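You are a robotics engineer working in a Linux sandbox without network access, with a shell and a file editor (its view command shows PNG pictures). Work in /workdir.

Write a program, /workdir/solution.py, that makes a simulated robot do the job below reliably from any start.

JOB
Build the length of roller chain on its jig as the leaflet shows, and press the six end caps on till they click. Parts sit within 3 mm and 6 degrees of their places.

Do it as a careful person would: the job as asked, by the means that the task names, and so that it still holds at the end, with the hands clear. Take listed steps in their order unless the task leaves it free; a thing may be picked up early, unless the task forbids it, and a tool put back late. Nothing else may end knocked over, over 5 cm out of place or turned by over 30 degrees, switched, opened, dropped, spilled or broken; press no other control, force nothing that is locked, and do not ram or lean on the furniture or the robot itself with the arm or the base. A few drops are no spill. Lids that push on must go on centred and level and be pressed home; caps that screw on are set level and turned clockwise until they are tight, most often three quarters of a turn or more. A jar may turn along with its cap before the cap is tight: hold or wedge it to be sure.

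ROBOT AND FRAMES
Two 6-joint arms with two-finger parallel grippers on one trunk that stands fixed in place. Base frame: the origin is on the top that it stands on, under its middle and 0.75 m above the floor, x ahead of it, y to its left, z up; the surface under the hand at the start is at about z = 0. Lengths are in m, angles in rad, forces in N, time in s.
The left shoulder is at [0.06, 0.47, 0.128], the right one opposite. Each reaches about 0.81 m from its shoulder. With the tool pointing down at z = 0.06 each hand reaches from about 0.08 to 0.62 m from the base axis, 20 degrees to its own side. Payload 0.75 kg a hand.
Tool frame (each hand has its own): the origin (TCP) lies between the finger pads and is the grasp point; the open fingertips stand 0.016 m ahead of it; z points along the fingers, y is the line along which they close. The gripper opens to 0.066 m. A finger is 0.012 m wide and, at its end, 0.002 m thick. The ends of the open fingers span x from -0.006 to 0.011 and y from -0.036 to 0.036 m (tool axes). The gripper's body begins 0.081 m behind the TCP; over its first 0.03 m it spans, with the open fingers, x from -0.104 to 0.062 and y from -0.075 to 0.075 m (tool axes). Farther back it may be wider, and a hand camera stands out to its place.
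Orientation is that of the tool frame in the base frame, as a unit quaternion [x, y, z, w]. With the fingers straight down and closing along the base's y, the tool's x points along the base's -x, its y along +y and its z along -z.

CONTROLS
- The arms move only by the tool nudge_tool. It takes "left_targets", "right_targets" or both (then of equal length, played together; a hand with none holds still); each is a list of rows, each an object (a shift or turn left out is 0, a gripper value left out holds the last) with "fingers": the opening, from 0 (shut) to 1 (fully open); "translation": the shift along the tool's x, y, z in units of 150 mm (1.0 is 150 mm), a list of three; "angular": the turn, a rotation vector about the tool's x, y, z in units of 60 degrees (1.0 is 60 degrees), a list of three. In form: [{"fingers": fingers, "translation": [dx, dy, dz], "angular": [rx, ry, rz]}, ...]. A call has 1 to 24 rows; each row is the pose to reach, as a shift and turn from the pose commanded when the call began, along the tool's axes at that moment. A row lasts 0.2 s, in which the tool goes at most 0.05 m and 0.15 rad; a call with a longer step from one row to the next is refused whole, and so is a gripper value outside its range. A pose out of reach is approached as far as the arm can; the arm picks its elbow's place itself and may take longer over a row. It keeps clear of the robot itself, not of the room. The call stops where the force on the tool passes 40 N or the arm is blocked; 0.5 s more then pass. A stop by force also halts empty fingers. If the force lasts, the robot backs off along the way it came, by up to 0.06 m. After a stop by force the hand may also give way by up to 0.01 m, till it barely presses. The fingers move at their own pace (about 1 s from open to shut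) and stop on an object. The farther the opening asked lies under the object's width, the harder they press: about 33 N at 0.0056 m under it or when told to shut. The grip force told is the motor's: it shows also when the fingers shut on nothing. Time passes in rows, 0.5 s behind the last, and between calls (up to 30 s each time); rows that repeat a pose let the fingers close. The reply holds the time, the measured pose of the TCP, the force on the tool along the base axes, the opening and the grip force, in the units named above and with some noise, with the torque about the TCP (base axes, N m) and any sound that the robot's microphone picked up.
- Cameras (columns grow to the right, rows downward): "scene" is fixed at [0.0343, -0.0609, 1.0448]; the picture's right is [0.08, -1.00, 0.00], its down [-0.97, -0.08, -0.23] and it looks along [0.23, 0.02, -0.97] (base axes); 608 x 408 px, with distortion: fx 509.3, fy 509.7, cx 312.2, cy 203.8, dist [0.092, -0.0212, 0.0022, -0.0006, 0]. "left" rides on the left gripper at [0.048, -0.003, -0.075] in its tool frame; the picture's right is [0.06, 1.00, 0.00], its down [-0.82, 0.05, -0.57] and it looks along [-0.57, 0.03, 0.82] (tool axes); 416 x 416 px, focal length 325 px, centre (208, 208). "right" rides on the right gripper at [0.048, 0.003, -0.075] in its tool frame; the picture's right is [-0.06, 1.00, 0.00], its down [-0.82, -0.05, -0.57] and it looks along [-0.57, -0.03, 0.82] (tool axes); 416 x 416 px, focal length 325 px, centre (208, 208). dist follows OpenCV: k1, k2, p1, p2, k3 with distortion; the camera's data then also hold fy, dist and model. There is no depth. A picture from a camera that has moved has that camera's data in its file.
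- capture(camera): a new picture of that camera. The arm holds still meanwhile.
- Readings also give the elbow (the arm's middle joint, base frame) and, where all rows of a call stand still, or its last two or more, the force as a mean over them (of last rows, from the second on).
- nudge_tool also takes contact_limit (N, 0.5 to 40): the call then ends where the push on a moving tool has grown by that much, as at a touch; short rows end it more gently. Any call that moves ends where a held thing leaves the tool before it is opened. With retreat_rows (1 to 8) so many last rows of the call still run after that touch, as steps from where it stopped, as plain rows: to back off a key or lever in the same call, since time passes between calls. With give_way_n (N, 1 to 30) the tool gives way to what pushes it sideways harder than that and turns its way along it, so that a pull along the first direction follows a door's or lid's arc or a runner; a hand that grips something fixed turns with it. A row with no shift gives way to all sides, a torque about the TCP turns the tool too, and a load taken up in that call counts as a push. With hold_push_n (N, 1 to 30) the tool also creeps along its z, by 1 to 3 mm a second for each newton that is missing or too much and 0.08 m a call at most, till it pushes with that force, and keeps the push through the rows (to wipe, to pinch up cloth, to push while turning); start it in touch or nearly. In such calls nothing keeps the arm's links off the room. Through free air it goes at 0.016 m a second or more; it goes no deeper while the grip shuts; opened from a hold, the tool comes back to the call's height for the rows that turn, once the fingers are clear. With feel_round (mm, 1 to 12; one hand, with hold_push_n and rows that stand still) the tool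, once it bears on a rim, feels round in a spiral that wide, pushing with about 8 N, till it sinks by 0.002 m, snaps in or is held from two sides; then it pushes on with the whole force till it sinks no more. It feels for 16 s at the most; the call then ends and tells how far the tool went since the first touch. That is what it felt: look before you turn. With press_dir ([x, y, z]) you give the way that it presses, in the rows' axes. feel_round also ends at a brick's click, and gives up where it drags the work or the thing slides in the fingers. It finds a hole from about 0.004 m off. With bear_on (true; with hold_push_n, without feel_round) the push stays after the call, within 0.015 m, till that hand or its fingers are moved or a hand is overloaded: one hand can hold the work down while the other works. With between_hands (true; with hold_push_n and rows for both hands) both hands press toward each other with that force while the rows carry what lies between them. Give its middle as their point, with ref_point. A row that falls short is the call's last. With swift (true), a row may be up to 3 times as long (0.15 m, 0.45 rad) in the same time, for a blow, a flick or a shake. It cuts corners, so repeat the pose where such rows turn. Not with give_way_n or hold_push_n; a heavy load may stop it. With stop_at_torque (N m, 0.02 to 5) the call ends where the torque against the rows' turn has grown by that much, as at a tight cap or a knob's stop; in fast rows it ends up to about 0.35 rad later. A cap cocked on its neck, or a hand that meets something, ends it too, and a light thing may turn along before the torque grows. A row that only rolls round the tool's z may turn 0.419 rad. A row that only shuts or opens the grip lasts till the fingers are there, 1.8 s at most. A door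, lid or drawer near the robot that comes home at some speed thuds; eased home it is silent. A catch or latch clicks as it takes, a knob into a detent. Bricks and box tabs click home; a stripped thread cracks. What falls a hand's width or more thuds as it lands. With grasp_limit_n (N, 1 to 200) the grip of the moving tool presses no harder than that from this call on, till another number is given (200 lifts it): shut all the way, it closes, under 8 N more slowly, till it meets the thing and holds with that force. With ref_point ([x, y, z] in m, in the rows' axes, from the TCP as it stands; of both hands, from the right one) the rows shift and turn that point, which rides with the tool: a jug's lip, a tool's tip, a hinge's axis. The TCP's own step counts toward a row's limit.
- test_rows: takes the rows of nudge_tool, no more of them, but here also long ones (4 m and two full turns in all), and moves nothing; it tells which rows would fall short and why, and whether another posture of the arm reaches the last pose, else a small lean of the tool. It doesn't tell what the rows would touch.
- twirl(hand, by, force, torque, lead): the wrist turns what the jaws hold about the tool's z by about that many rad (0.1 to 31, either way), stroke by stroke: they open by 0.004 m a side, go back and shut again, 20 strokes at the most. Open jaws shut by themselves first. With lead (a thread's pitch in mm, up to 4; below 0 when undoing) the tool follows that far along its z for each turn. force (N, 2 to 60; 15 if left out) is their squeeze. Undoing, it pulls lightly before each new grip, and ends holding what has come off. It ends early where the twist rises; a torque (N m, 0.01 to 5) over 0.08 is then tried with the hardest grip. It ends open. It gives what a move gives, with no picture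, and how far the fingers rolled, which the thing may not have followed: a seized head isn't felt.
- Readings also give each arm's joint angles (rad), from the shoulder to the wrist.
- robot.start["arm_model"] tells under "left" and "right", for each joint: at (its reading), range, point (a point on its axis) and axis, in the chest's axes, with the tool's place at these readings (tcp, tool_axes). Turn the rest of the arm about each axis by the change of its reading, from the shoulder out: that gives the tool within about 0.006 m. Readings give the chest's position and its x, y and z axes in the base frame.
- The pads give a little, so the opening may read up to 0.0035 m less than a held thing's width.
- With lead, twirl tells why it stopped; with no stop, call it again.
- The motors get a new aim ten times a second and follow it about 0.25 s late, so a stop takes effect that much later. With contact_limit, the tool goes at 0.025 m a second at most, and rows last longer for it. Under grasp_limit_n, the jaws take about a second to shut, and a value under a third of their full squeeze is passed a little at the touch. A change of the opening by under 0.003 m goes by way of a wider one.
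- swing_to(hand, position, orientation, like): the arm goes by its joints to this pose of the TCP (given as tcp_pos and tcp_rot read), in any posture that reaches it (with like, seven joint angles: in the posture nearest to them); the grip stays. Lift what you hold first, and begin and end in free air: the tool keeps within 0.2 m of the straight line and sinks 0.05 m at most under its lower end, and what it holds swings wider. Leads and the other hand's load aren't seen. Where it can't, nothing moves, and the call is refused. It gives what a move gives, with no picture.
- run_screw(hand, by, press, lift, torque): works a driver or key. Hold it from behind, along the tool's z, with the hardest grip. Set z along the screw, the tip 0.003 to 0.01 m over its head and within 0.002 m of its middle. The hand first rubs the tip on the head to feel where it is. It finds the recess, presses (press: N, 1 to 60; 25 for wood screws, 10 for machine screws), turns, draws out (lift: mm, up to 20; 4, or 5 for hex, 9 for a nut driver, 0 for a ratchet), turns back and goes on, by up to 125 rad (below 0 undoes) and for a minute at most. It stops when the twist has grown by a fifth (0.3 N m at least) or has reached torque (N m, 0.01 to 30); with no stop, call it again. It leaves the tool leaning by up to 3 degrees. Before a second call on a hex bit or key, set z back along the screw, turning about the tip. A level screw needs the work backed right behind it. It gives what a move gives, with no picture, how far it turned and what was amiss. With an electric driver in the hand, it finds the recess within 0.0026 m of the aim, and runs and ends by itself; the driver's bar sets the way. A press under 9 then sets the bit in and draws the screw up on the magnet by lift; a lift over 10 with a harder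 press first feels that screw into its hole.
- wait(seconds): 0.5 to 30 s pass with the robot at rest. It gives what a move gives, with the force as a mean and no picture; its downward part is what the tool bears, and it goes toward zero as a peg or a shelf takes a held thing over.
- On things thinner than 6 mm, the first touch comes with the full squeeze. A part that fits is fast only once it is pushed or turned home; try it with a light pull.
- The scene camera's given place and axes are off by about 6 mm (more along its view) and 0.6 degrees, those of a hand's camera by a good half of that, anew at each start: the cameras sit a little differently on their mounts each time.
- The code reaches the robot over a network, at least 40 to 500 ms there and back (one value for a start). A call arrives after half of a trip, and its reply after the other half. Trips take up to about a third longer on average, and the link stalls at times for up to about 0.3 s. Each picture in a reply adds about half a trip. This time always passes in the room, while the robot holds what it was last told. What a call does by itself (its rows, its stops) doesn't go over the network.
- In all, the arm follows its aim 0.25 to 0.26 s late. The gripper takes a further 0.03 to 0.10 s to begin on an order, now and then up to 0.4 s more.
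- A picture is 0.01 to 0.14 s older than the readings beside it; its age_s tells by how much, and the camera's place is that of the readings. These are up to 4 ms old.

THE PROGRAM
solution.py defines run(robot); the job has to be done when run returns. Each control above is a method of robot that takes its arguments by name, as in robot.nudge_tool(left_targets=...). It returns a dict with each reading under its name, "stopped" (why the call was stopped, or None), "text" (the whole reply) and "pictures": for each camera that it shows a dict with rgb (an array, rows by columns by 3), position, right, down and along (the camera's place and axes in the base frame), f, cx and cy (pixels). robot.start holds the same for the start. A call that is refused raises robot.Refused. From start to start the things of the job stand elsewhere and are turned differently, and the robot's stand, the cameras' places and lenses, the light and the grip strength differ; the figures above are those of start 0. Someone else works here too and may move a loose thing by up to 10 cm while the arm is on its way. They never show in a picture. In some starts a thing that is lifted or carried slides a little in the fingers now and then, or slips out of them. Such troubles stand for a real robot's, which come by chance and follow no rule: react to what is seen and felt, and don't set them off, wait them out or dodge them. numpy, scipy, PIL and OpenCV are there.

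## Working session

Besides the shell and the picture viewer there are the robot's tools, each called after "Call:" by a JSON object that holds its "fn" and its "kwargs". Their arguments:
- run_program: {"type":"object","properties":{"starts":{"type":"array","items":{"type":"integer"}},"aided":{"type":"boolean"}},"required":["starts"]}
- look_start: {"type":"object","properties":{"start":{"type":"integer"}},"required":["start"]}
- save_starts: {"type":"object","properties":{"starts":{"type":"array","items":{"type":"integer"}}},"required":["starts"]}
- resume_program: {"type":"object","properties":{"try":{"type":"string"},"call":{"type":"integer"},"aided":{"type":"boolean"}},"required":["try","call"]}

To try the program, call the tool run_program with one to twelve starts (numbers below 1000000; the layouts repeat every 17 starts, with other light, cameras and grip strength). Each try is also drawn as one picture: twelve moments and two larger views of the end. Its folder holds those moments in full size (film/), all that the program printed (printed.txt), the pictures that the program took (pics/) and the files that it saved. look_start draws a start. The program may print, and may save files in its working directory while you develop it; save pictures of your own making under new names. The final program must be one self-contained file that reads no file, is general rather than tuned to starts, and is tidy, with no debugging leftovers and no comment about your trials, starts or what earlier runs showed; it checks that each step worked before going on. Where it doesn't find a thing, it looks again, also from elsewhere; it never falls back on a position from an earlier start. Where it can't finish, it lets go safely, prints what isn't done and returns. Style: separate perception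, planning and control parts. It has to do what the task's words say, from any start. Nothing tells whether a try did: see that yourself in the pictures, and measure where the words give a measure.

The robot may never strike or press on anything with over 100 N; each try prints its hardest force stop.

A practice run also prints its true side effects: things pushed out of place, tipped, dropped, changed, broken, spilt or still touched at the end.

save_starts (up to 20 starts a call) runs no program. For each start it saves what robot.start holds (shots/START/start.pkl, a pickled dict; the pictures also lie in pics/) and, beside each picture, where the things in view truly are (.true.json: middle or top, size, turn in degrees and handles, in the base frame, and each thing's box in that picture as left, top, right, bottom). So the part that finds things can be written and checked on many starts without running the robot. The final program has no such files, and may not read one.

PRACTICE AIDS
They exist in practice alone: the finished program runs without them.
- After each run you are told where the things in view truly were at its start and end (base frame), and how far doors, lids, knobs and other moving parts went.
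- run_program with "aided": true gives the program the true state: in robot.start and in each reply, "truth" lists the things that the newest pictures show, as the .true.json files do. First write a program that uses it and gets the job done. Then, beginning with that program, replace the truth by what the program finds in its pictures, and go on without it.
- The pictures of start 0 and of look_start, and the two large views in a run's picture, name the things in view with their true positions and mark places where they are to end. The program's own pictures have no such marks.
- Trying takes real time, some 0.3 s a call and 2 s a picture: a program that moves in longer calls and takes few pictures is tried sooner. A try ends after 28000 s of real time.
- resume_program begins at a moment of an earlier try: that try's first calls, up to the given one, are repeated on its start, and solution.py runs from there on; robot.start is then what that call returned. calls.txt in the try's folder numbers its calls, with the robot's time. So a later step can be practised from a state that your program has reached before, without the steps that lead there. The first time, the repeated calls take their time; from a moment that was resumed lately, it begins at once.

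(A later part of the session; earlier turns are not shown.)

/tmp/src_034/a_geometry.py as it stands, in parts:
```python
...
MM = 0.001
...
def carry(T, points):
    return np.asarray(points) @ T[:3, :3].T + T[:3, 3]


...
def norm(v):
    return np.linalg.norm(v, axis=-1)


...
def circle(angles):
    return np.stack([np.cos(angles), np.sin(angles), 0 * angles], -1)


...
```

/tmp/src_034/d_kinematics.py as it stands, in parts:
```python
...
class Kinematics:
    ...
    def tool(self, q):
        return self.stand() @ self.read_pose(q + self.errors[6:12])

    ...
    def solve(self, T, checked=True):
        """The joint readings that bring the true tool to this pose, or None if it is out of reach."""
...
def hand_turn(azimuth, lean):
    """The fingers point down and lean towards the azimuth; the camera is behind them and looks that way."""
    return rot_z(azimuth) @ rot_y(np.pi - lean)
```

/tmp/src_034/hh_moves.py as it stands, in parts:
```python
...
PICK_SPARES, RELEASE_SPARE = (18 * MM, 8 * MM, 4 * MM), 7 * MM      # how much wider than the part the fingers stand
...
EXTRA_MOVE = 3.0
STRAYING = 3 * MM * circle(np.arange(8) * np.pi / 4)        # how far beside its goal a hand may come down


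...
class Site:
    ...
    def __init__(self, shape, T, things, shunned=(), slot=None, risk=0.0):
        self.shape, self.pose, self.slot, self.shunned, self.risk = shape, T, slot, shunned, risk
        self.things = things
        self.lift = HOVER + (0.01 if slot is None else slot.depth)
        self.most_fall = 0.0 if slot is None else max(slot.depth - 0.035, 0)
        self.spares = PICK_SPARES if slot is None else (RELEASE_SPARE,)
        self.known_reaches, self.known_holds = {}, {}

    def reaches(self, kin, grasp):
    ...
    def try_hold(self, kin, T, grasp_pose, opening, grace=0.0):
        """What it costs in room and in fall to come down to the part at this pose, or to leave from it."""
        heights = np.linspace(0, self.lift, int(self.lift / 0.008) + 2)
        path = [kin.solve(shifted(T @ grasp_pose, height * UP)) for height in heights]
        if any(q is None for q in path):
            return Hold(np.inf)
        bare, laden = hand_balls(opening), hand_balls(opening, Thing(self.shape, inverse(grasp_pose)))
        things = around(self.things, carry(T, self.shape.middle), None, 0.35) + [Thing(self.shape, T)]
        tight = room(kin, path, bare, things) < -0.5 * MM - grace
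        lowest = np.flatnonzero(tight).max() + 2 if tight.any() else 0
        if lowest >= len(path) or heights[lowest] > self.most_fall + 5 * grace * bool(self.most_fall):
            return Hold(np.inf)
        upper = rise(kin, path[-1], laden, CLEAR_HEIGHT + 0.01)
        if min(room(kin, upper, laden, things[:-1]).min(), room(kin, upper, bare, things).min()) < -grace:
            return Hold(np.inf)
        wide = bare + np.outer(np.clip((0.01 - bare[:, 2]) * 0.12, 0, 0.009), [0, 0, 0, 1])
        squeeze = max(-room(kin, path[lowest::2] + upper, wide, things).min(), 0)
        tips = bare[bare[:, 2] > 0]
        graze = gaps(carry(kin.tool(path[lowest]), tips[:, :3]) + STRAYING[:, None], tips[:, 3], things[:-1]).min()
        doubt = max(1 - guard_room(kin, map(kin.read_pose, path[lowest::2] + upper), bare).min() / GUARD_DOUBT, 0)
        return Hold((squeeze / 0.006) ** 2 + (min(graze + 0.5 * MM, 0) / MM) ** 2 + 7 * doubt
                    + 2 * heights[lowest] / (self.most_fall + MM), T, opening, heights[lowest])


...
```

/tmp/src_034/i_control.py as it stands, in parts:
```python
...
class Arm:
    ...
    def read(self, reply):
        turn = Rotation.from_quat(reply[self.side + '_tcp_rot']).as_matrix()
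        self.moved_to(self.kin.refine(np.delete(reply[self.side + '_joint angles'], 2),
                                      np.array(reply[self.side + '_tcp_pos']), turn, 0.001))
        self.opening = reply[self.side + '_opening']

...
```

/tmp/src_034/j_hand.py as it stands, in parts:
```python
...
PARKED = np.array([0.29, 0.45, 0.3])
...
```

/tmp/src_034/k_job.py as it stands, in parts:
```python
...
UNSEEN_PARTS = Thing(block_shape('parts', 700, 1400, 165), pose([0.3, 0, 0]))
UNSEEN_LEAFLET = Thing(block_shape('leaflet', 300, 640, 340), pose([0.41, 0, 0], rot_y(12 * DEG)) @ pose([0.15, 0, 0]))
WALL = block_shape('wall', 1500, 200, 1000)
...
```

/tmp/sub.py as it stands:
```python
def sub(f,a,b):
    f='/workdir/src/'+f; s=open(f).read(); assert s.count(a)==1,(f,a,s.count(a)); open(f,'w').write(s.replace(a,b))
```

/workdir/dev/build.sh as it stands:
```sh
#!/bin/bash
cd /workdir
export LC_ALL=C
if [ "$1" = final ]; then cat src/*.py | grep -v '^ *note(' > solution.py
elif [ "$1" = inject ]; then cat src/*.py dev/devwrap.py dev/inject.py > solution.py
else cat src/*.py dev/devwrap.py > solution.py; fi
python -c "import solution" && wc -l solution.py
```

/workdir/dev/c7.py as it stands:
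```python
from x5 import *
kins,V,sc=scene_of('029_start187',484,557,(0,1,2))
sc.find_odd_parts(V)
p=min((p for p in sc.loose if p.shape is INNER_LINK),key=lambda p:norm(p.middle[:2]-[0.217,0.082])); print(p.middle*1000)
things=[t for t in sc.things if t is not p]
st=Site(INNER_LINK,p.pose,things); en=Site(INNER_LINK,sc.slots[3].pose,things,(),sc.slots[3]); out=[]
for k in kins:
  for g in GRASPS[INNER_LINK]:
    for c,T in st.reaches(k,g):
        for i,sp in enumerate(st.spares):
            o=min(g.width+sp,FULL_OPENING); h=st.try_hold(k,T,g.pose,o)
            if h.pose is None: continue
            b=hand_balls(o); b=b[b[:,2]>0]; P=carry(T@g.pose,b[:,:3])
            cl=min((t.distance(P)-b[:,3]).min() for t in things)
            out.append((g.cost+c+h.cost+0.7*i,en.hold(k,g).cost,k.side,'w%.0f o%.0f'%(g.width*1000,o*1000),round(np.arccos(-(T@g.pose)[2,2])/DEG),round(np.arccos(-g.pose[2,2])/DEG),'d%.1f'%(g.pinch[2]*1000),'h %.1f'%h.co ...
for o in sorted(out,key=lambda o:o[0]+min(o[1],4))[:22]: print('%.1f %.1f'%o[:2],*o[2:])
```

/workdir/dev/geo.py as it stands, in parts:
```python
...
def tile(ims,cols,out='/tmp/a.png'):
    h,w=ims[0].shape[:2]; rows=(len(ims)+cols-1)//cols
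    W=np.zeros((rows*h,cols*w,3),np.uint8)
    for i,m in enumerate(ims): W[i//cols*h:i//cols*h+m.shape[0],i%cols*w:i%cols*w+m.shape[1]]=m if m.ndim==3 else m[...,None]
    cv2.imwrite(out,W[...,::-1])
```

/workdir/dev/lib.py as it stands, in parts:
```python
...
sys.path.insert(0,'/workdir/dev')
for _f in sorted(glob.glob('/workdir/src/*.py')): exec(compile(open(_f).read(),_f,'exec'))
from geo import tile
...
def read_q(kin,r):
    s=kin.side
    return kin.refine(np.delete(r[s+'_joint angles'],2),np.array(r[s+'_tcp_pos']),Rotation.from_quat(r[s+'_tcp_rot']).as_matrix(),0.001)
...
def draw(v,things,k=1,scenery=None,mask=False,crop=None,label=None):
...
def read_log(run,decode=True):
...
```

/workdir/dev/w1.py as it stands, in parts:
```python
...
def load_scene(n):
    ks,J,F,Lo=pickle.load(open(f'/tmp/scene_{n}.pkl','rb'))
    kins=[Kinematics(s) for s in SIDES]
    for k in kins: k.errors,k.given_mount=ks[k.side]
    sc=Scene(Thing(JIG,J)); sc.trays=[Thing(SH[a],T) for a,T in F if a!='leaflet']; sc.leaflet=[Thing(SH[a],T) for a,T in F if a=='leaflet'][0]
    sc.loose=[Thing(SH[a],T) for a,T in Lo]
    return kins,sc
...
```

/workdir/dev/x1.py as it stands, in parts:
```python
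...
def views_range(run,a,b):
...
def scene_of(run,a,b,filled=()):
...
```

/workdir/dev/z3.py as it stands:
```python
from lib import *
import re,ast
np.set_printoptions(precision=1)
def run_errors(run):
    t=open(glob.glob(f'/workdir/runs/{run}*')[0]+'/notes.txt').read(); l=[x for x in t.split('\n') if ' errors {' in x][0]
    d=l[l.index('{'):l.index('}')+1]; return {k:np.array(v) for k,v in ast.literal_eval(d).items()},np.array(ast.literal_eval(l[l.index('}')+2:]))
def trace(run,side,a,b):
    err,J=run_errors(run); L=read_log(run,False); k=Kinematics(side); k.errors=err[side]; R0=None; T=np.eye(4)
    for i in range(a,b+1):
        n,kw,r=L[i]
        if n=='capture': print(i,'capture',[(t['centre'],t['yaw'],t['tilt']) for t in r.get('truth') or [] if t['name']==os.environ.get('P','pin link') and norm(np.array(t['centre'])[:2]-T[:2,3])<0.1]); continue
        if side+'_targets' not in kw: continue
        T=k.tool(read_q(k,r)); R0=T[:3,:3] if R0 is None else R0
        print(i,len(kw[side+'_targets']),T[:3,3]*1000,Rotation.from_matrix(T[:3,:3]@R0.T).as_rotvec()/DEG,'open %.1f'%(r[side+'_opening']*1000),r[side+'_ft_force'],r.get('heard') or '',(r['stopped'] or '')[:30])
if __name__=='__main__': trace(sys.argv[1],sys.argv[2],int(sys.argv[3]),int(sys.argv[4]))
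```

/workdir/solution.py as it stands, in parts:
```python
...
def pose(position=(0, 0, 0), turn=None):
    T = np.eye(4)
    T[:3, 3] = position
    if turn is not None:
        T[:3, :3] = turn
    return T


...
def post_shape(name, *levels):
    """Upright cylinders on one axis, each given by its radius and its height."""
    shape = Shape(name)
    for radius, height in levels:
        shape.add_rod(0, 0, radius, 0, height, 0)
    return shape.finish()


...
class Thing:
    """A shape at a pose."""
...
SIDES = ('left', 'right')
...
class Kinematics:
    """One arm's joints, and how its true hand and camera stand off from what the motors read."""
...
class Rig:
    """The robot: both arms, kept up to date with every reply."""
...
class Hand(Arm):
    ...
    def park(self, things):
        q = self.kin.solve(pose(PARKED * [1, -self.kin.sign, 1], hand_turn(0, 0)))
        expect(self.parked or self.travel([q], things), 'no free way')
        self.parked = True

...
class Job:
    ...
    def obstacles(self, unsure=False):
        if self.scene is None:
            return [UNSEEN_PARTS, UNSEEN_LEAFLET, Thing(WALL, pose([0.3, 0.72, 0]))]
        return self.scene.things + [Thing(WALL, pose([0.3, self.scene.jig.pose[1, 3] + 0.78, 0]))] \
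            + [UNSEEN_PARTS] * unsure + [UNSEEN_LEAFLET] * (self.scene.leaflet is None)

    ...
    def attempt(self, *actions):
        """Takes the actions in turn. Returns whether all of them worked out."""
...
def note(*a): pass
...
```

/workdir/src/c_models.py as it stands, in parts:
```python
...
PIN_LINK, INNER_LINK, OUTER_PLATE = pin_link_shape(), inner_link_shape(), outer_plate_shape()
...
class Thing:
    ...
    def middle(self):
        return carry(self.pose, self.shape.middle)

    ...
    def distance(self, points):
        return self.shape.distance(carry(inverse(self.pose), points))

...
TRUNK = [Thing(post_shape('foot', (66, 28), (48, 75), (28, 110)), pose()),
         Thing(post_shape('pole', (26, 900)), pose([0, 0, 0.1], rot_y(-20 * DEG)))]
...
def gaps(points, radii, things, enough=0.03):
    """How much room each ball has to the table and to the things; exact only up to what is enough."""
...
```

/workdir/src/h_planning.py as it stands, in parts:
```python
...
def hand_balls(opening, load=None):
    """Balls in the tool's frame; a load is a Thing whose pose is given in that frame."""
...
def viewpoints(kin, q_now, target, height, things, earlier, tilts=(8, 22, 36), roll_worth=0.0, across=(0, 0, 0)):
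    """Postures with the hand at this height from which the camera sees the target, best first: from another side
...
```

View /tmp/a.png

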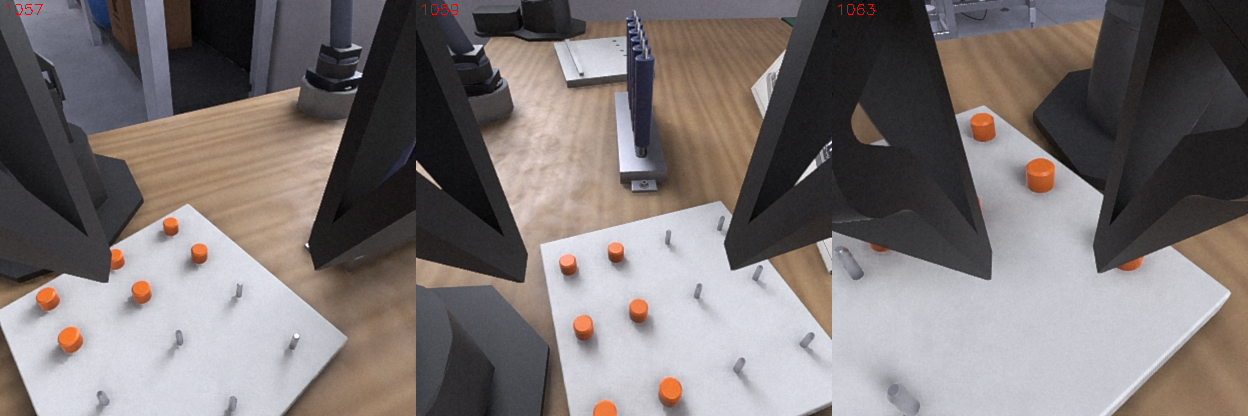

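```bash
cd /workdir; grep "MOVE end cap" runs/036_start323/notes.txt | cut -c1-90; cd src; python - <<'EOF'
exec(open('/tmp/sub.py').read())
sub('hh_moves.py', "STRAYING = 3 * MM * circle(np.arange(8) * np.pi / 4)        # how far beside its goal a hand may come down\n",
 "COMPASS = circle(np.arange(8) * np.pi / 4)\n")
sub('hh_moves.py', """        self.spares = PICK_SPARES if slot is None else (RELEASE_SPARE,)
""", """        self.spares = PICK_SPARES if slot is None else (RELEASE_SPARE,)
        self.straying = (4 * MM if slot is None else 3 * MM) * COMPASS      # how far beside its goal a hand may land
""")
sub('hh_moves.py', """        graze = gaps(carry(kin.tool(path[lowest]), tips[:, :3]) + STRAYING[:, None], tips[:, 3], things[:-1]).min()
""", """        landings = carry(kin.tool(path[lowest]), tips[:, :3]) + self.straying[:, None]
        graze = gaps(landings, tips[:, 3], things[:-1]).min()
""")
EOF
cd ../dev; python c7.py 2>&1 | head -10; cat x5.py | head -40; ls *.py | tr '\n' ' ' | cut -c 300-900
```

```text
#1059 MOVE end cap 1 right 0.0 [ 221.9 -347.    23.9] slot w 15.8 lean 10 at [0.  0.  8.5]
#1140 MOVE end cap 1 right 0.1 [ 176.5 -358.7   24. ] slot w 15.8 lean 10 at [0.  0.  8.5]
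#1185 MOVE end cap 2 right 0.0 [ 238.6 -409.6   23.8] slot w 15.8 lean 0 at [0.  0.  8.5] 
#1223 MOVE end cap 3 right 0.0 [ 284.1 -418.7   23.9] slot w 15.8 lean 0 at [0.  0.  8.5] 
#1263 MOVE end cap 4 right 0.2 [ 193.3 -421.6   24.3] slot w 15.8 lean 10 at [0.  0.  8.5]
#1300 MOVE end cap 5 right 0.0 [ 255.5 -472.1   23.9] slot w 15.8 lean 0 at [0.  0.  8.5] 
#1340 MOVE end cap 6 right 0.2 [ 210.2 -484.1   23.9] slot w 15.8 lean 10 at [0.  0.  8.5]
[217.4  81.2   8.1]
2.9 0.3 right w47 o55 25 65 d13.5 h 0.5 clear 2.7
3.3 0.0 right w47 o55 35 55 d13.5 h 1.1 clear 3.0
3.1 0.3 right w47 o51 25 65 d13.5 h 0.0 clear 3.2
2.9 0.7 left w47 o55 25 65 d13.5 h 0.5 clear 2.7
2.9 0.8 left w47 o55 35 55 d13.5 h 1.1 clear 3.0
3.1 0.7 left w47 o51 25 65 d13.5 h 0.0 clear 3.2
3.9 0.0 right w47 o51 35 55 d13.5 h 0.9 clear 3.5
3.4 0.8 left w47 o51 35 55 d13.5 h 0.9 clear 3.5
4.4 0.6 right w47 o51 25 65 d11.5 h 1.7 clear 2.1
import sys; sys.path.insert(0,'/workdir/dev')
from w1 import *
from x1 import scene_of
np.set_printoptions(precision=1)
def show(m):
    if m.kin is None: print('NONE'); return
    a,b=m.start.hold(m.kin,m.grasp),m.end.hold(m.kin,m.grasp); ta,tb=a.pose@m.grasp.pose,b.pose@m.grasp.pose
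    print('%-13s %-5s cost %.1f (g%.1f a%.1f b%.1f) from %s to %s lean %.0f/%.0f w %.0f open %.0f d %.0f short %.0f at %s'%(m.slot.name,m.kin.side,m.cost,m.grasp.cost,a.cost,b.cost,np.round(m.part.middle*1000),'slot' if m.end.slot else np.round(m.end.pose[:3,3]*1000),np.arccos(-ta[2,2])/DEG,np.arccos(-tb[2,2])/DEG,m.grasp.width*1000,a.opening*1000,m.grasp.pinch[2]*1000,b.short*1000,carry(m.grasp.pose,m.grasp.pinch)*1000))
if __name__=='__main__':
  kins,sc,Q=load_state('019_start119',591)
  p=[t for t in sc.loose if t.shape is INNER_LINK and t.middle[1]>0][0]
  for dy in (0,0.0015,0.003):
    q=Thing(p.shape,shifted(p.pose,[0,dy,0])); t=time.time(); show(plan_part(kins,q,sc.due[0],sc.slots,[t for t in sc.things if t is not p],[])); print(time.time()-t)
  kins,V,sc=scene_of('019_start127',192,260,(1,))
  for i in range(2): sc.find_odd_parts(V); print([(t.shape.name,t.middle*1000,round(t.share,2),round(np.arccos(t.pose[2,2])/DEG)) for t in sc.loose if t.share])
  for p in sc.loose:
    if p.middle[1]>0.45: t=time.time(); show(plan_part(kins,p,[s for s in sc.slots if s.shape is p.shape][0],sc.slots,sc.things,[])); print(time.time()-t)
fake.py final_034.py g1.py g2.py g3.py g4.py geo.py inject.py j1.py j2.py j3.py k1.py k2.py k3.py lib.py m1.py mont.py nearbase.py p1run.py p2run.py p3.py p4.py p5.py p6run.py plot.py rect.py rp.py s1.py study.py study1.py study2.py study3.py study4.py t1.py t2.py t3.py t4.py tr.py u1.py u10.py u11.py u2.py u3.py u4.py u5.py u6.py u7.py u8.py u9.py v1.py w1.py w2.py w3.py x1.py x2.py x3.py x4.py x5.py x6.py x7.py x8.py x9.py y1.py y2.py y3.py y4.py y5.py y6.py y7.py y8.py y9.py z1.py z2.py z3.py z4.py 
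```

```bash
cd /workdir/dev; head -30 w1.py; grep -ln "plan_step" *.py | tr '\n' ' '; nproc
```

```text
from lib import *
SH={s.name:s for s in (PIN_LINK,INNER_LINK,OUTER_PLATE,ROLLER,END_CAP,PLATE_TRAY,ROLLER_TRAY,LEAFLET)}
def load_scene(n):
    ks,J,F,Lo=pickle.load(open(f'/tmp/scene_{n}.pkl','rb'))
    kins=[Kinematics(s) for s in SIDES]
    for k in kins: k.errors,k.given_mount=ks[k.side]
    sc=Scene(Thing(JIG,J)); sc.trays=[Thing(SH[a],T) for a,T in F if a!='leaflet']; sc.leaflet=[Thing(SH[a],T) for a,T in F if a=='leaflet'][0]
    sc.loose=[Thing(SH[a],T) for a,T in Lo]
    return kins,sc
if __name__=='__main__':
  for n in map(int,sys.argv[1:]):
    kins,sc=load_scene(n); print('==',n,n%17,sc.jig.pose[:2,3]); T0=time.time()
    latest=None
    for shape,*_ in STEPS:
        for s in sc.slots: s.filled|=[x[0] for x in STEPS].index(s.shape)<[x[0] for x in STEPS].index(shape)
        for tries in range(20):
            slots=[s for s in sc.slots if s.shape is shape and not s.filled]
            if not slots or not any(p.shape is shape for p in sc.loose): break
            t0=time.time(); m=plan_step(kins,sc,sc.things,[],latest)
            if m is None: print(shape.name,'NO PLAN %.1fs'%(time.time()-t0),[np.round(p.middle*1000) for p in sc.loose if p.shape is shape],[s.name for s in slots]); break
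            if m.part in sc.slots: print("SHIFT",m.part.name); m.part=sc.vacate(m.part)
            a,b=m.start.hold(m.kin,m.grasp),m.end.hold(m.kin,m.grasp)
            ta,tb=a.pose@m.grasp.pose,b.pose@m.grasp.pose
            if m.cost>float(os.environ.get('C',0)) or time.time()-t0>3: print('%-13s %-5s cost %.1f (g%.1f a%.1f b%.1f) from %s to %s lean %.0f/%.0f w %.0f d %.0f short %.0f  %.1fs'%(m.slot.name,m.kin.side,m.cost,m.grasp.cost,a.cost,b.cost,np.round(m.part.middle*1000),'slot' if m.end.slot else np.round(m.end.pose[:3,3]*1000),np.arccos(-ta[2,2])/DEG,np.arccos(-tb[2,2])/DEG,m.grasp.width*1000,m.grasp.pinch[2]*1000,b.short*1000,time.time()-t0))
            if m.end.slot: sc.loose.remove(m.part); m.slot.filled=True; latest=None
            else: m.part.pose=b.pose; latest=(m.part,m.slot)
    print('%.0fs'%(time.time()-T0))
def load_state(run,upto):
    ks,J,F,Lo,fl,Q=pickle.load(open(f'/tmp/state_{run}_{upto}.pkl','rb'))
    kins=[Kinematics(s) for s in SIDES]
final_034.py w1.py z2.py 2
```

```bash
cd /workdir/dev; cat v1.py | head -50; cat x1.py | head -40
```

```text
from lib import *
for n in map(int,sys.argv[1:]):
    kins,V,truth,F=survey2(n); t0=time.time()
    sc=Scene(F[0]); sc.find_fixtures(V[:30]); sc.find_parts(V); c0=len(sc.loose); sc.find_odd_parts(V)
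    print(n,c0,[sum(p.shape is s[0] for p in sc.loose) for s in STEPS],'%.0fs'%(time.time()-t0),[(p.shape.name,np.round(p.middle*1000).tolist(),round(np.arccos(p.pose[2,2])/DEG),round(float(p.share),2)) for p in sc.loose if p.pose[2,2]<0.995 or p.share<0.55])
    pickle.dump(({s:(k.errors,k.given_mount) for s,k in kins.items()},sc.jig.pose,[(t.shape.name,t.pose) for t in sc.trays+[sc.leaflet]],[(t.shape.name,t.pose) for t in sc.loose]),open(f'/tmp/scene_{n}.pkl','wb'))
"""Builds the scene offline from a range of a run's views and dumps it."""
from lib import *
from z3 import run_errors
SH={s.name:s for s in (PIN_LINK,INNER_LINK,OUTER_PLATE,ROLLER,END_CAP,PLATE_TRAY,ROLLER_TRAY,LEAFLET)}
def views_range(run,a,b):
    err,J=run_errors(run); L=read_log(run,False); st=L[0][2]; kins={s:Kinematics(s) for s in SIDES}; out=[]; last=st
    if len(st['pictures'])<3: st=pickle.load(open(sorted(glob.glob('/workdir/runs/*_start'+glob.glob(f'/workdir/runs/{run}*')[0].split('start')[1]))[0]+'/log.pkl','rb'))[2]
    for s,k in kins.items():
        k.given_mount=inverse(k.read_pose(read_q(k,st)))@cam_pose(st['pictures'][s]); k.errors=err[s]
    for i,(n,kw,r) in enumerate(L):
        if n=='capture' and a<=i<=b:
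            s=kw['camera']; k=kins[s]; p=r['pictures'][s]; p['rgb']=cv2.imdecode(np.frombuffer(p['rgb'],np.uint8),cv2.IMREAD_COLOR); T=cam_pose(p)@inverse(k.given_mount)
            v=View(p,k,k.refine(read_q(k,last),T[:3,3],T[:3,:3],0.0001),last[s+'_opening']); v.truth=r.get('truth'); v.n=i; v.raw=p['rgb']; out.append(v)
        elif 'left_tcp_pos' in r: last=r
    return list(kins.values()),out,J
def scene_of(run,a,b,filled=()):
    kins,V,J=views_range(run,a,b); sc=Scene(Thing(JIG,J)); f=f'/tmp/sc_{run}_{a}_{b}.pkl'
    for i in filled: sc.slots[i].filled=True
    if os.path.exists(f):
        F,Lo=pickle.load(open(f,'rb')); sc.trays=[Thing(SH[n],T) for n,T in F if n!='leaflet']; sc.leaflet=[Thing(SH[n],T) for n,T in F if n=='leaflet'][0]; sc.loose=[Thing(SH[n],T) for n,T in Lo]
    else:
        sc.find_fixtures(V); sc.find_parts(V)
        pickle.dump(([(t.shape.name,t.pose) for t in sc.trays+[sc.leaflet]],[(t.shape.name,t.pose) for t in sc.loose]),open(f,'wb'))
    return kins,V,sc
if __name__=='__main__':
    t=time.time(); kins,V,sc=scene_of(sys.argv[1],int(sys.argv[2]),int(sys.argv[3]),map(int,sys.argv[4:]))
    print([sum(p.shape is s[0] for p in sc.loose) for s in STEPS],time.time()-t); print(np.array(sc.spots(V)[:10])*1000)
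```

```bash
cd /workdir/dev; N=$(ls /tmp/scene_*.pkl | sed 's/.*scene_//;s/.pkl//' | tr '\n' ' '); echo $N; ls /tmp/src_034 | head -3
mkdir -p /tmp/devold; sed 's#/workdir/src/#/tmp/src_034/#' lib.py > /tmp/devold/lib.py; cp w1.py /tmp/devold/
(cd /tmp/devold; C=-9 OMP_NUM_THREADS=1 timeout 500 python w1.py $N > /tmp/plan_old.txt 2>&1) & C=-9 OMP_NUM_THREADS=1 timeout 500 python w1.py $N > /tmp/plan_new.txt 2>&1; wait
f(){ sed -E 's/ +[0-9.]+s$//; s/^[0-9]+s$//' $1; }; diff <(f /tmp/plan_old.txt) <(f /tmp/plan_new.txt) | cut -c1-150 | head -90; wc -l /tmp/plan_*.txt
```

```text
102 103 104 105 106 107 108 109 110 111 112 113 114 115 116 117 118
a_geometry.py
b_shape.py
c_models.py
7c7
< inner link 1  right cost 2.7 (g1.7 a0.7 b0.3) from [218.  82.   8.] to slot lean 26/65 w 47 d 14 short 0
---
> inner link 1  right cost 3.2 (g1.7 a1.2 b0.3) from [218.  82.   8.] to slot lean 26/65 w 47 d 14 short 0
70c70
< inner link 1  left  cost 2.5 (g0.7 a0.3 b1.5) from [165. 211.   7.] to slot lean 45/45 w 47 d 14 short 0
---
> inner link 1  left  cost 3.0 (g0.7 a0.8 b1.5) from [165. 211.   7.] to slot lean 45/45 w 47 d 14 short 0
91c91
< pin link 3    left  cost 0.5 (g0.2 a0.2 b0.0) from [163. 146.  74.] to slot lean 45/45 w 37 d 4 short 0
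---
> pin link 3    left  cost 0.2 (g0.2 a0.0 b0.0) from [163. 146.  74.] to slot lean 45/45 w 37 d 4 short 0
120d119
< end cap 1     right cost 5.6 (g0.4 a4.8 b0.3) from [ 195. -228.    9.] to slot lean 0/0 w 16 d 14 short 0
125a125
> end cap 1     right cost 10.7 (g0.4 a9.9 b0.3) from [ 195. -228.    9.] to slot lean 0/0 w 16 d 14 short 0
132c132
< inner link 2  right cost 3.6 (g2.2 a0.0 b1.4) from [227.  85.   8.] to slot lean 30/30 w 16 d 13 short 63
---
> inner link 2  right cost 3.7 (g2.2 a0.1 b1.4) from [227.  85.   8.] to slot lean 30/30 w 16 d 13 short 63
173c173
< outer plate 1 left  cost 4.9 (g3.2 a0.7 b1.0) from [215. 493.  24.] to slot lean 14/30 w 47 d 16 short 32
---
> outer plate 1 left  cost 5.6 (g3.2 a1.4 b1.0) from [215. 493.  24.] to slot lean 14/30 w 47 d 16 short 32
191c191
< pin link 2    left  cost 0.7 (g0.6 a0.0 b0.1) from [196.  79.  74.] to slot lean 35/35 w 37 d 12 short 0
---
> pin link 2    left  cost 0.2 (g0.2 a0.0 b0.0) from [196.  79.  74.] to slot lean 45/45 w 37 d 4 short 0
216c216
< inner link 2  left  cost 1.1 (g0.1 a0.3 b0.7) from [189.  25.   8.] to slot lean 35/35 w 47 d 12 short 16
---
> inner link 2  left  cost 0.8 (g0.1 a0.0 b0.7) from [189.  25.   8.] to slot lean 35/35 w 47 d 12 short 16
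259c259
< inner link 1  left  cost 3.3 (g1.6 a0.1 b1.6) from [110. 246.   7.] to slot lean 30/30 w 16 d 14 short 70
---
> inner link 1  left  cost 3.5 (g1.2 a0.8 b1.6) from [110. 246.   7.] to slot lean 30/30 w 16 d 12 short 78
  364 /tmp/plan_new.txt
  364 /tmp/plan_old.txt
  728 total
```

```bash
cd /workdir/dev; cat > d7.py <<'EOF'
from x5 import *
from x1 import views_range
run='036_start323'
kins,V,sc=scene_of(run,324,401,(0,1,2))
_,W,_=views_range(run,309,316)
p=min((p for p in sc.loose if p.shape is INNER_LINK),key=lambda p:norm(p.middle[:2]-[0.217,0.082]))
print(np.round(p.pose,2),p.middle*1000)
L=read_log(run,False); k=kins[1]
for i in range(317,325):
    if L[i][0]!='nudge_tool': continue
    T=k.tool(read_q(k,L[i][2])); b=hand_balls(L[i][2]['right_opening']); P=carry(T,b[:,:3])
    print(i,T[:3,3]*1000,L[i][2]['right_opening'],L[i][2]['right_ft_force'],end=' ')
    for t in sc.things:
        d=t.distance(P)-b[:,3]
        if d.min()<0.008: print('|',t.shape.name,'%.1f'%(d.min()*1000),b[d.argmin()]*1000,P[d.argmin()]*1000,end=' ')
    print()
print(np.round(T[:3,:3].T,2).tolist())
tile([draw(v,[p]+sc.trays,2,crop=(p.middle,416)) for v in W],3)
EOF
python d7.py
```

```text
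[[-0.9 -0.5  0.   0.3]
 [ 0.5 -0.9  0.  -0.2]
 [-0.   0.   1.   0. ]
 [ 0.   0.   0.   1. ]] [ 324.9 -176.8    7.3]
317 [217.4  73.8  33.4] 0.0558 [0.3, 0.9, 4.1] | plate tray 6.6 [  6.7 -28.9  15.6   1. ] [189.1  88.1  22.5] 
318 [218.2  73.7  24. ] 0.0558 [-0.4, -1.2, 3.7] | plate tray 3.0 [  6.8 -29.7  12.5   2.2] [189.1  86.8  15.7] 
319 [217.5  74.6  24.3] 0.0558 [-1.5, -2.9, 0.9] | plate tray 1.9 [  6.8 -29.7  12.5   2.2] [188.5  87.8  16.3] 
320 [219.6  75.8  25.2] 0.0558 [0.9, 1.9, 0.1] | plate tray 1.3 [  6.7 -28.9  15.6   1. ] [191.4  90.3  14.3] | pin link 7.7 [   0.    0. -165.   45.] [215.9   2.5 173. ] 
321 [217.8  75.7  25.7] 0.0558 [-1.9, -5.4, -0.1] | plate tray 0.9 [  6.7 -28.9  15.6   1. ] [189.5  90.3  15.1] 
322 [217.9  74.9  25.5] 0.0558 [-1.4, -3.5, -0.1] | plate tray 1.8 [  6.7 -28.9  15.6   1. ] [189.6  89.4  14.8] 
323 [217.7  75.9  25.6] 0.0559 [-4.0, -12.3, 7.3] | plate tray 0.8 [  6.7 -28.9  15.6   1. ] [189.4  90.4  15. ] 
324 [217.8  75.8  25.6] 0.0559 [-3.3, -10.9, 7.6] | plate tray 0.9 [  6.7 -28.9  15.6   1. ] [189.4  90.3  15. ] 
[[0.06, 0.9, 0.44], [1.0, -0.06, -0.02], [0.01, 0.44, -0.9]]
```

View /tmp/a.png

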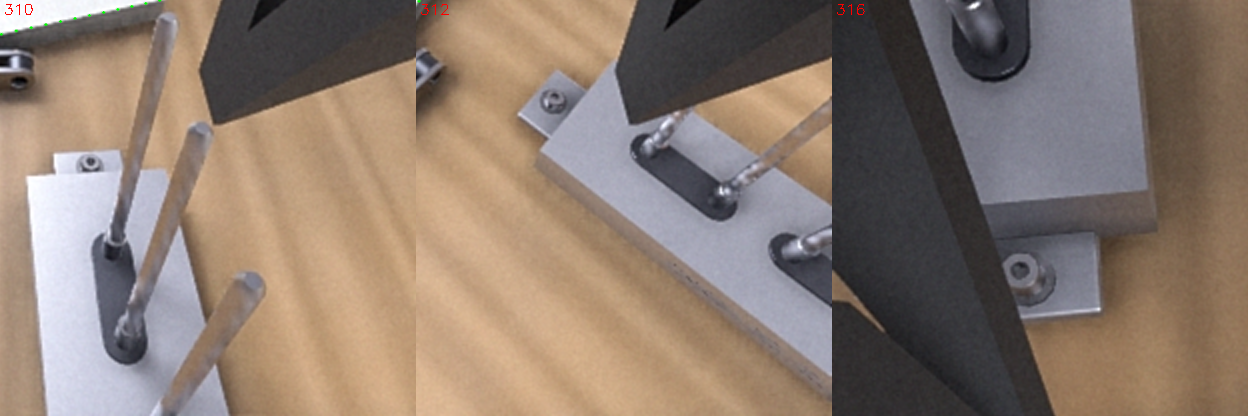

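```bash
cd /workdir; cp /tmp/src_034/hh_moves.py src/hh_moves.py; diff -r /tmp/src_034 src | grep -c '^[<>]'; export LC_ALL=C
cat src/*.py dev/devwrap.py > solution.py; cat >> solution.py <<'EOF'
def _rig(self, robot, arm_type=Arm):
    self.robot, self.clicks = robot, 0
    self.arms = [arm_type(self, Kinematics(side)) for side in SIDES]
    start = robot.wait(seconds=0.5)
    for arm in self.arms: arm.read(start)
Rig.__init__ = _rig
_route = route
def route(*a):
    p = _route(*a); print('route', a[5:], None if p is None else len(p)); return p
def _run(robot):
    job = Job(robot); hand = job.hands[1]
    keep = list(TRUNK)
    TRUNK[1] = Thing(post_shape('pole', (22, 1000)), pose())     # the wrong model, to try the detours on their own
    for _ in range(3):
        if job.attempt(lambda: hand.park(job.obstacles())): break
    print('parked', hand.parked, hand.tool[:3, 3] * 1000)
EOF
```

```text
33
```

Call:
{"fn": "resume_program", "kwargs": {"try": "035_start323", "call": 137, "aided": true}}

```text
start 323: the program ran to its end; ended at 402 s after 53 calls; force stops 0; side effects: none; picture: runs/039_start323/film.png
truly, at the start (base frame, m): pin link middle [0.425, 0.288, 0.073], turned -9.0 degrees; outer plate middle [0.132, 0.271, 0.025], turned -78.0 degrees; pin link middle [0.433, 0.144, 0.073], turned 50.0 degrees; outer plate middle [0.146, 0.202, 0.025], turned -78.0 degrees; pin link middle [0.374, -0.101, 0.073], turned 12.0 degrees; outer plate middle [0.161, 0.134, 0.025], turned -78.0 degrees; inner link middle [0.216, 0.083, 0.008], turned 177.0 degrees; inner link middle [0.323, -0.176, 0.007], turned -31.0 degrees; conveyor roller middle [0.273, -0.332, 0.07], turned -75.0 degrees; conveyor roller middle [0.29,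 -0.395, 0.07], turned -75.0 degrees; conveyor roller middle [0.307, -0.457, 0.07], turned -75.0 degrees; conveyor roller middle [0.331, -0.316, 0.07], turned -75.0 degrees; conveyor roller middle [0.348, -0.379, 0.07], turned -75.0 degrees; conveyor roller middle [0.365, -0.442, 0.07], turned -75.0 degrees; end cap middle [0.175, -0.358, 0.023], turned -75.0 degrees; end cap middle [0.192, -0.421, 0.023], turned -75.0 degrees
truly, at the end (base frame, m): pin link middle [0.425, 0.288, 0.073], turned -9.0 degrees; outer plate middle [0.132, 0.271, 0.025], turned -78.0 degrees; pin link middle [0.433, 0.144, 0.073], turned 50.0 degrees; outer plate middle [0.146, 0.202, 0.025], turned -78.0 degrees; pin link middle [0.374, -0.101, 0.073], turned 12.0 degrees; outer plate middle [0.161, 0.134, 0.025], turned -78.0 degrees; inner link middle [0.216, 0.083, 0.008], turned 177.0 degrees; inner link middle [0.323, -0.176, 0.007], turned -31.0 degrees; conveyor roller middle [0.273, -0.332, 0.07], turned -75.0 degrees; conveyor roller middle [0.29, -0.395, 0.07], turned -75.0 degrees; conveyor roller middle [0.307, -0.457, 0.07], turned -75.0 degrees; conveyor roller middle [0.331, -0.316, 0.07], turned -75.0 degrees; conveyor roller middle [0.348, -0.379, 0.07], turned -75.0 degrees; conveyor roller middle [0.365, -0.442, 0.07], turned -75.0 degrees; end cap middle [0.175, -0.358, 0.023], turned -75.0 degrees; end cap middle [0.192, -0.421, 0.023], turned -75.0 degrees
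route (False,) 23
route (True,) 24
route (True,) 22
route (True,) 35
route (True,) 25
route (True,) 29
Setback: no free way
route (False,) 30
route (True,) 29
route (True,) 28
route (True,) 42
route (True,) 31
parked True [ 290.2 -450.7  296.4]
calls 53 real 60 cpu 4
```

```bash
cd /workdir/dev; cat > d8.py <<'EOF'
from w1 import *
b=hand_balls(0.066); res=[]
things=[UNSEEN_PARTS, UNSEEN_LEAFLET, Thing(WALL, pose([0.3, 0.72, 0]))]
kins,sc=load_scene(102); t0=time.time()
for k in kins:
    park=k.solve(pose(PARKED*[1,-k.sign,1],hand_turn(0,0)))
    T=[((0.26,y,0.02),h,(5,20,35,48)) for y in (-0.12,-0.05,0.03,0.12) for h in (0.205,0.25)]+[((x,-k.sign*y,0),0.205,(8,22,36)) for x,y in ((0.15,0.06),(0.15,0.18),(0.1,0.1))]+[((0.26,y,0.1),0.205,(38,50)) for y in (-0.1,0,0.1)]
    for target,h,tilts in T:
        for q in viewpoints(k,park,np.array(target),h,things,[],tilts=tilts):
            P=carry(k.tool(q),b[:,:3]); d=(TRUNK[1].distance(P)-b[:,3]).min()
            if d<0.08:
                res.append((d*1000,k.tool(q)[0,3]*1000,route(k,park,q,b,things) is not None,route(k,q,park,b,things) is not None))
            else: res.append((d*1000,k.tool(q)[0,3]*1000,1,1))
R=np.array(res); print(len(R),time.time()-t0)
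for lo,hi in ((0,20),(20,30),(30,45),(45,60),(60,80)):
    m=(R[:,0]>=lo)&(R[:,0]<hi); print(lo,hi,m.sum(),R[m,2].mean(),R[m,3].mean(),'tcp x min',R[m,1].min())
print(np.sort(R[:,1])[:20], (R[:,1]<-50).sum(), (R[:,1]<0).sum())
print(R[(R[:,2]*R[:,3])==0])
EOF
timeout 400 python d8.py
```

```text
880 10.580572843551636
0 20 4 1.0 1.0 tcp x min -48.087578688745026
20 30 12 0.9166666666666666 1.0 tcp x min -118.45328472200165
30 45 23 1.0 1.0 tcp x min -116.3560852997889
45 60 27 1.0 1.0 tcp x min -126.02986502934452
60 80 38 1.0 1.0 tcp x min -68.45328472200156
[-126.03 -118.45 -116.36 -111.22 -100.35  -95.17  -95.17  -95.17  -94.21  -86.77  -86.77  -86.77  -68.45  -61.22  -51.75  -50.35  -50.35  -48.09  -47.63  -44.21] 17 35
[[  20.03 -111.22    0.      1.  ]]
```

```bash
cd /workdir; dev/build.sh final; cp solution.py dev/final_040.py; rm -rf /tmp/src_040; cp -r src /tmp/src_040; awk 'length>120' solution.py | wc -l; grep -c "note(" solution.py; python -m pyflakes solution.py 2>&1 | head -5; diff dev/final_034.py solution.py
```

```text
2178 solution.py
0
0
python3.13: No module named pyflakes
367d366
< POLE = post_shape('pole', (66, 28), (48, 75), (22, 1000))
400a400,402
> # The robot's own fixed parts: a pole that leans back from its foot, and the bases of the arms.
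> TRUNK = [Thing(post_shape('foot', (66, 28), (48, 75), (28, 110)), pose()),
>          Thing(post_shape('pole', (26, 900)), pose([0, 0, 0.1], rot_y(-20 * DEG)))]
402c404
< BODY = [Thing(POLE, pose())] + [Thing(ARM_BASE, pose([0.06, y, 0])) for y in (0.47, -0.47)]
---
> BODY = TRUNK + [Thing(ARM_BASE, pose([0.06, y, 0])) for y in (0.47, -0.47)]
1234c1236
<     chains, things = [kin.chain(q) for q in path], list(things) + BODY[:1]
---
>     chains, things = [kin.chain(q) for q in path], list(things) + TRUNK
1287,1288c1289,1291
< def route(kin, start, goal, balls, things):
<     """Rows that go up, over everything and down to the goal, or None. Close postures are joined directly."""
---
> def route(kin, start, goal, balls, things, detour=False):
>     """Rows that go up, over everything and down to the goal, or None. Close postures are joined directly. A detour
>     leaves the straight way even where that seems to be free."""
1295c1298
<     if norm(kin.tool(start)[:3, 3] - kin.tool(goal)[:3, 3]) < 0.06 and clear([start, goal], 0.012, 0):
---
>     if not detour and norm(kin.tool(start)[:3, 3] - kin.tool(goal)[:3, 3]) < 0.06 and clear([start, goal], 0.012, 0):
1298c1301
<     for attempt in range(150):
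---
>     for attempt in range(30 if detour else 0, 150):
1734a1738
> MOST_DETOURS = 5
1772c1776,1777
<         """Goes to the first of these postures to which there is a free way. Returns whether there was one."""
---
>         """Goes to the first of these postures to which there is a free way, by a detour where the robot balks.
>         Returns whether there was such a way."""
1773a1779
>         balls = hand_balls(self.opening if self.held else opening, self.held)
1775,1776c1781,1784
<             path = route(self.kin, self.q, q, hand_balls(self.opening if self.held else opening, self.held), things)
<             if path is not None:
---
>             for detour in [False] + [True] * MOST_DETOURS:
>                 path = route(self.kin, self.q, q, balls, things, detour)
>                 if path is None:
>                     break
1778,1779c1786,1788
<                 expect(self.follow(path, None if self.held else opening), 'stopped on the way')
<                 return True
---
>                 if self.follow(path, None if self.held else opening):
>                     return True
>                 expect(self.balked, 'stopped on the way')
```

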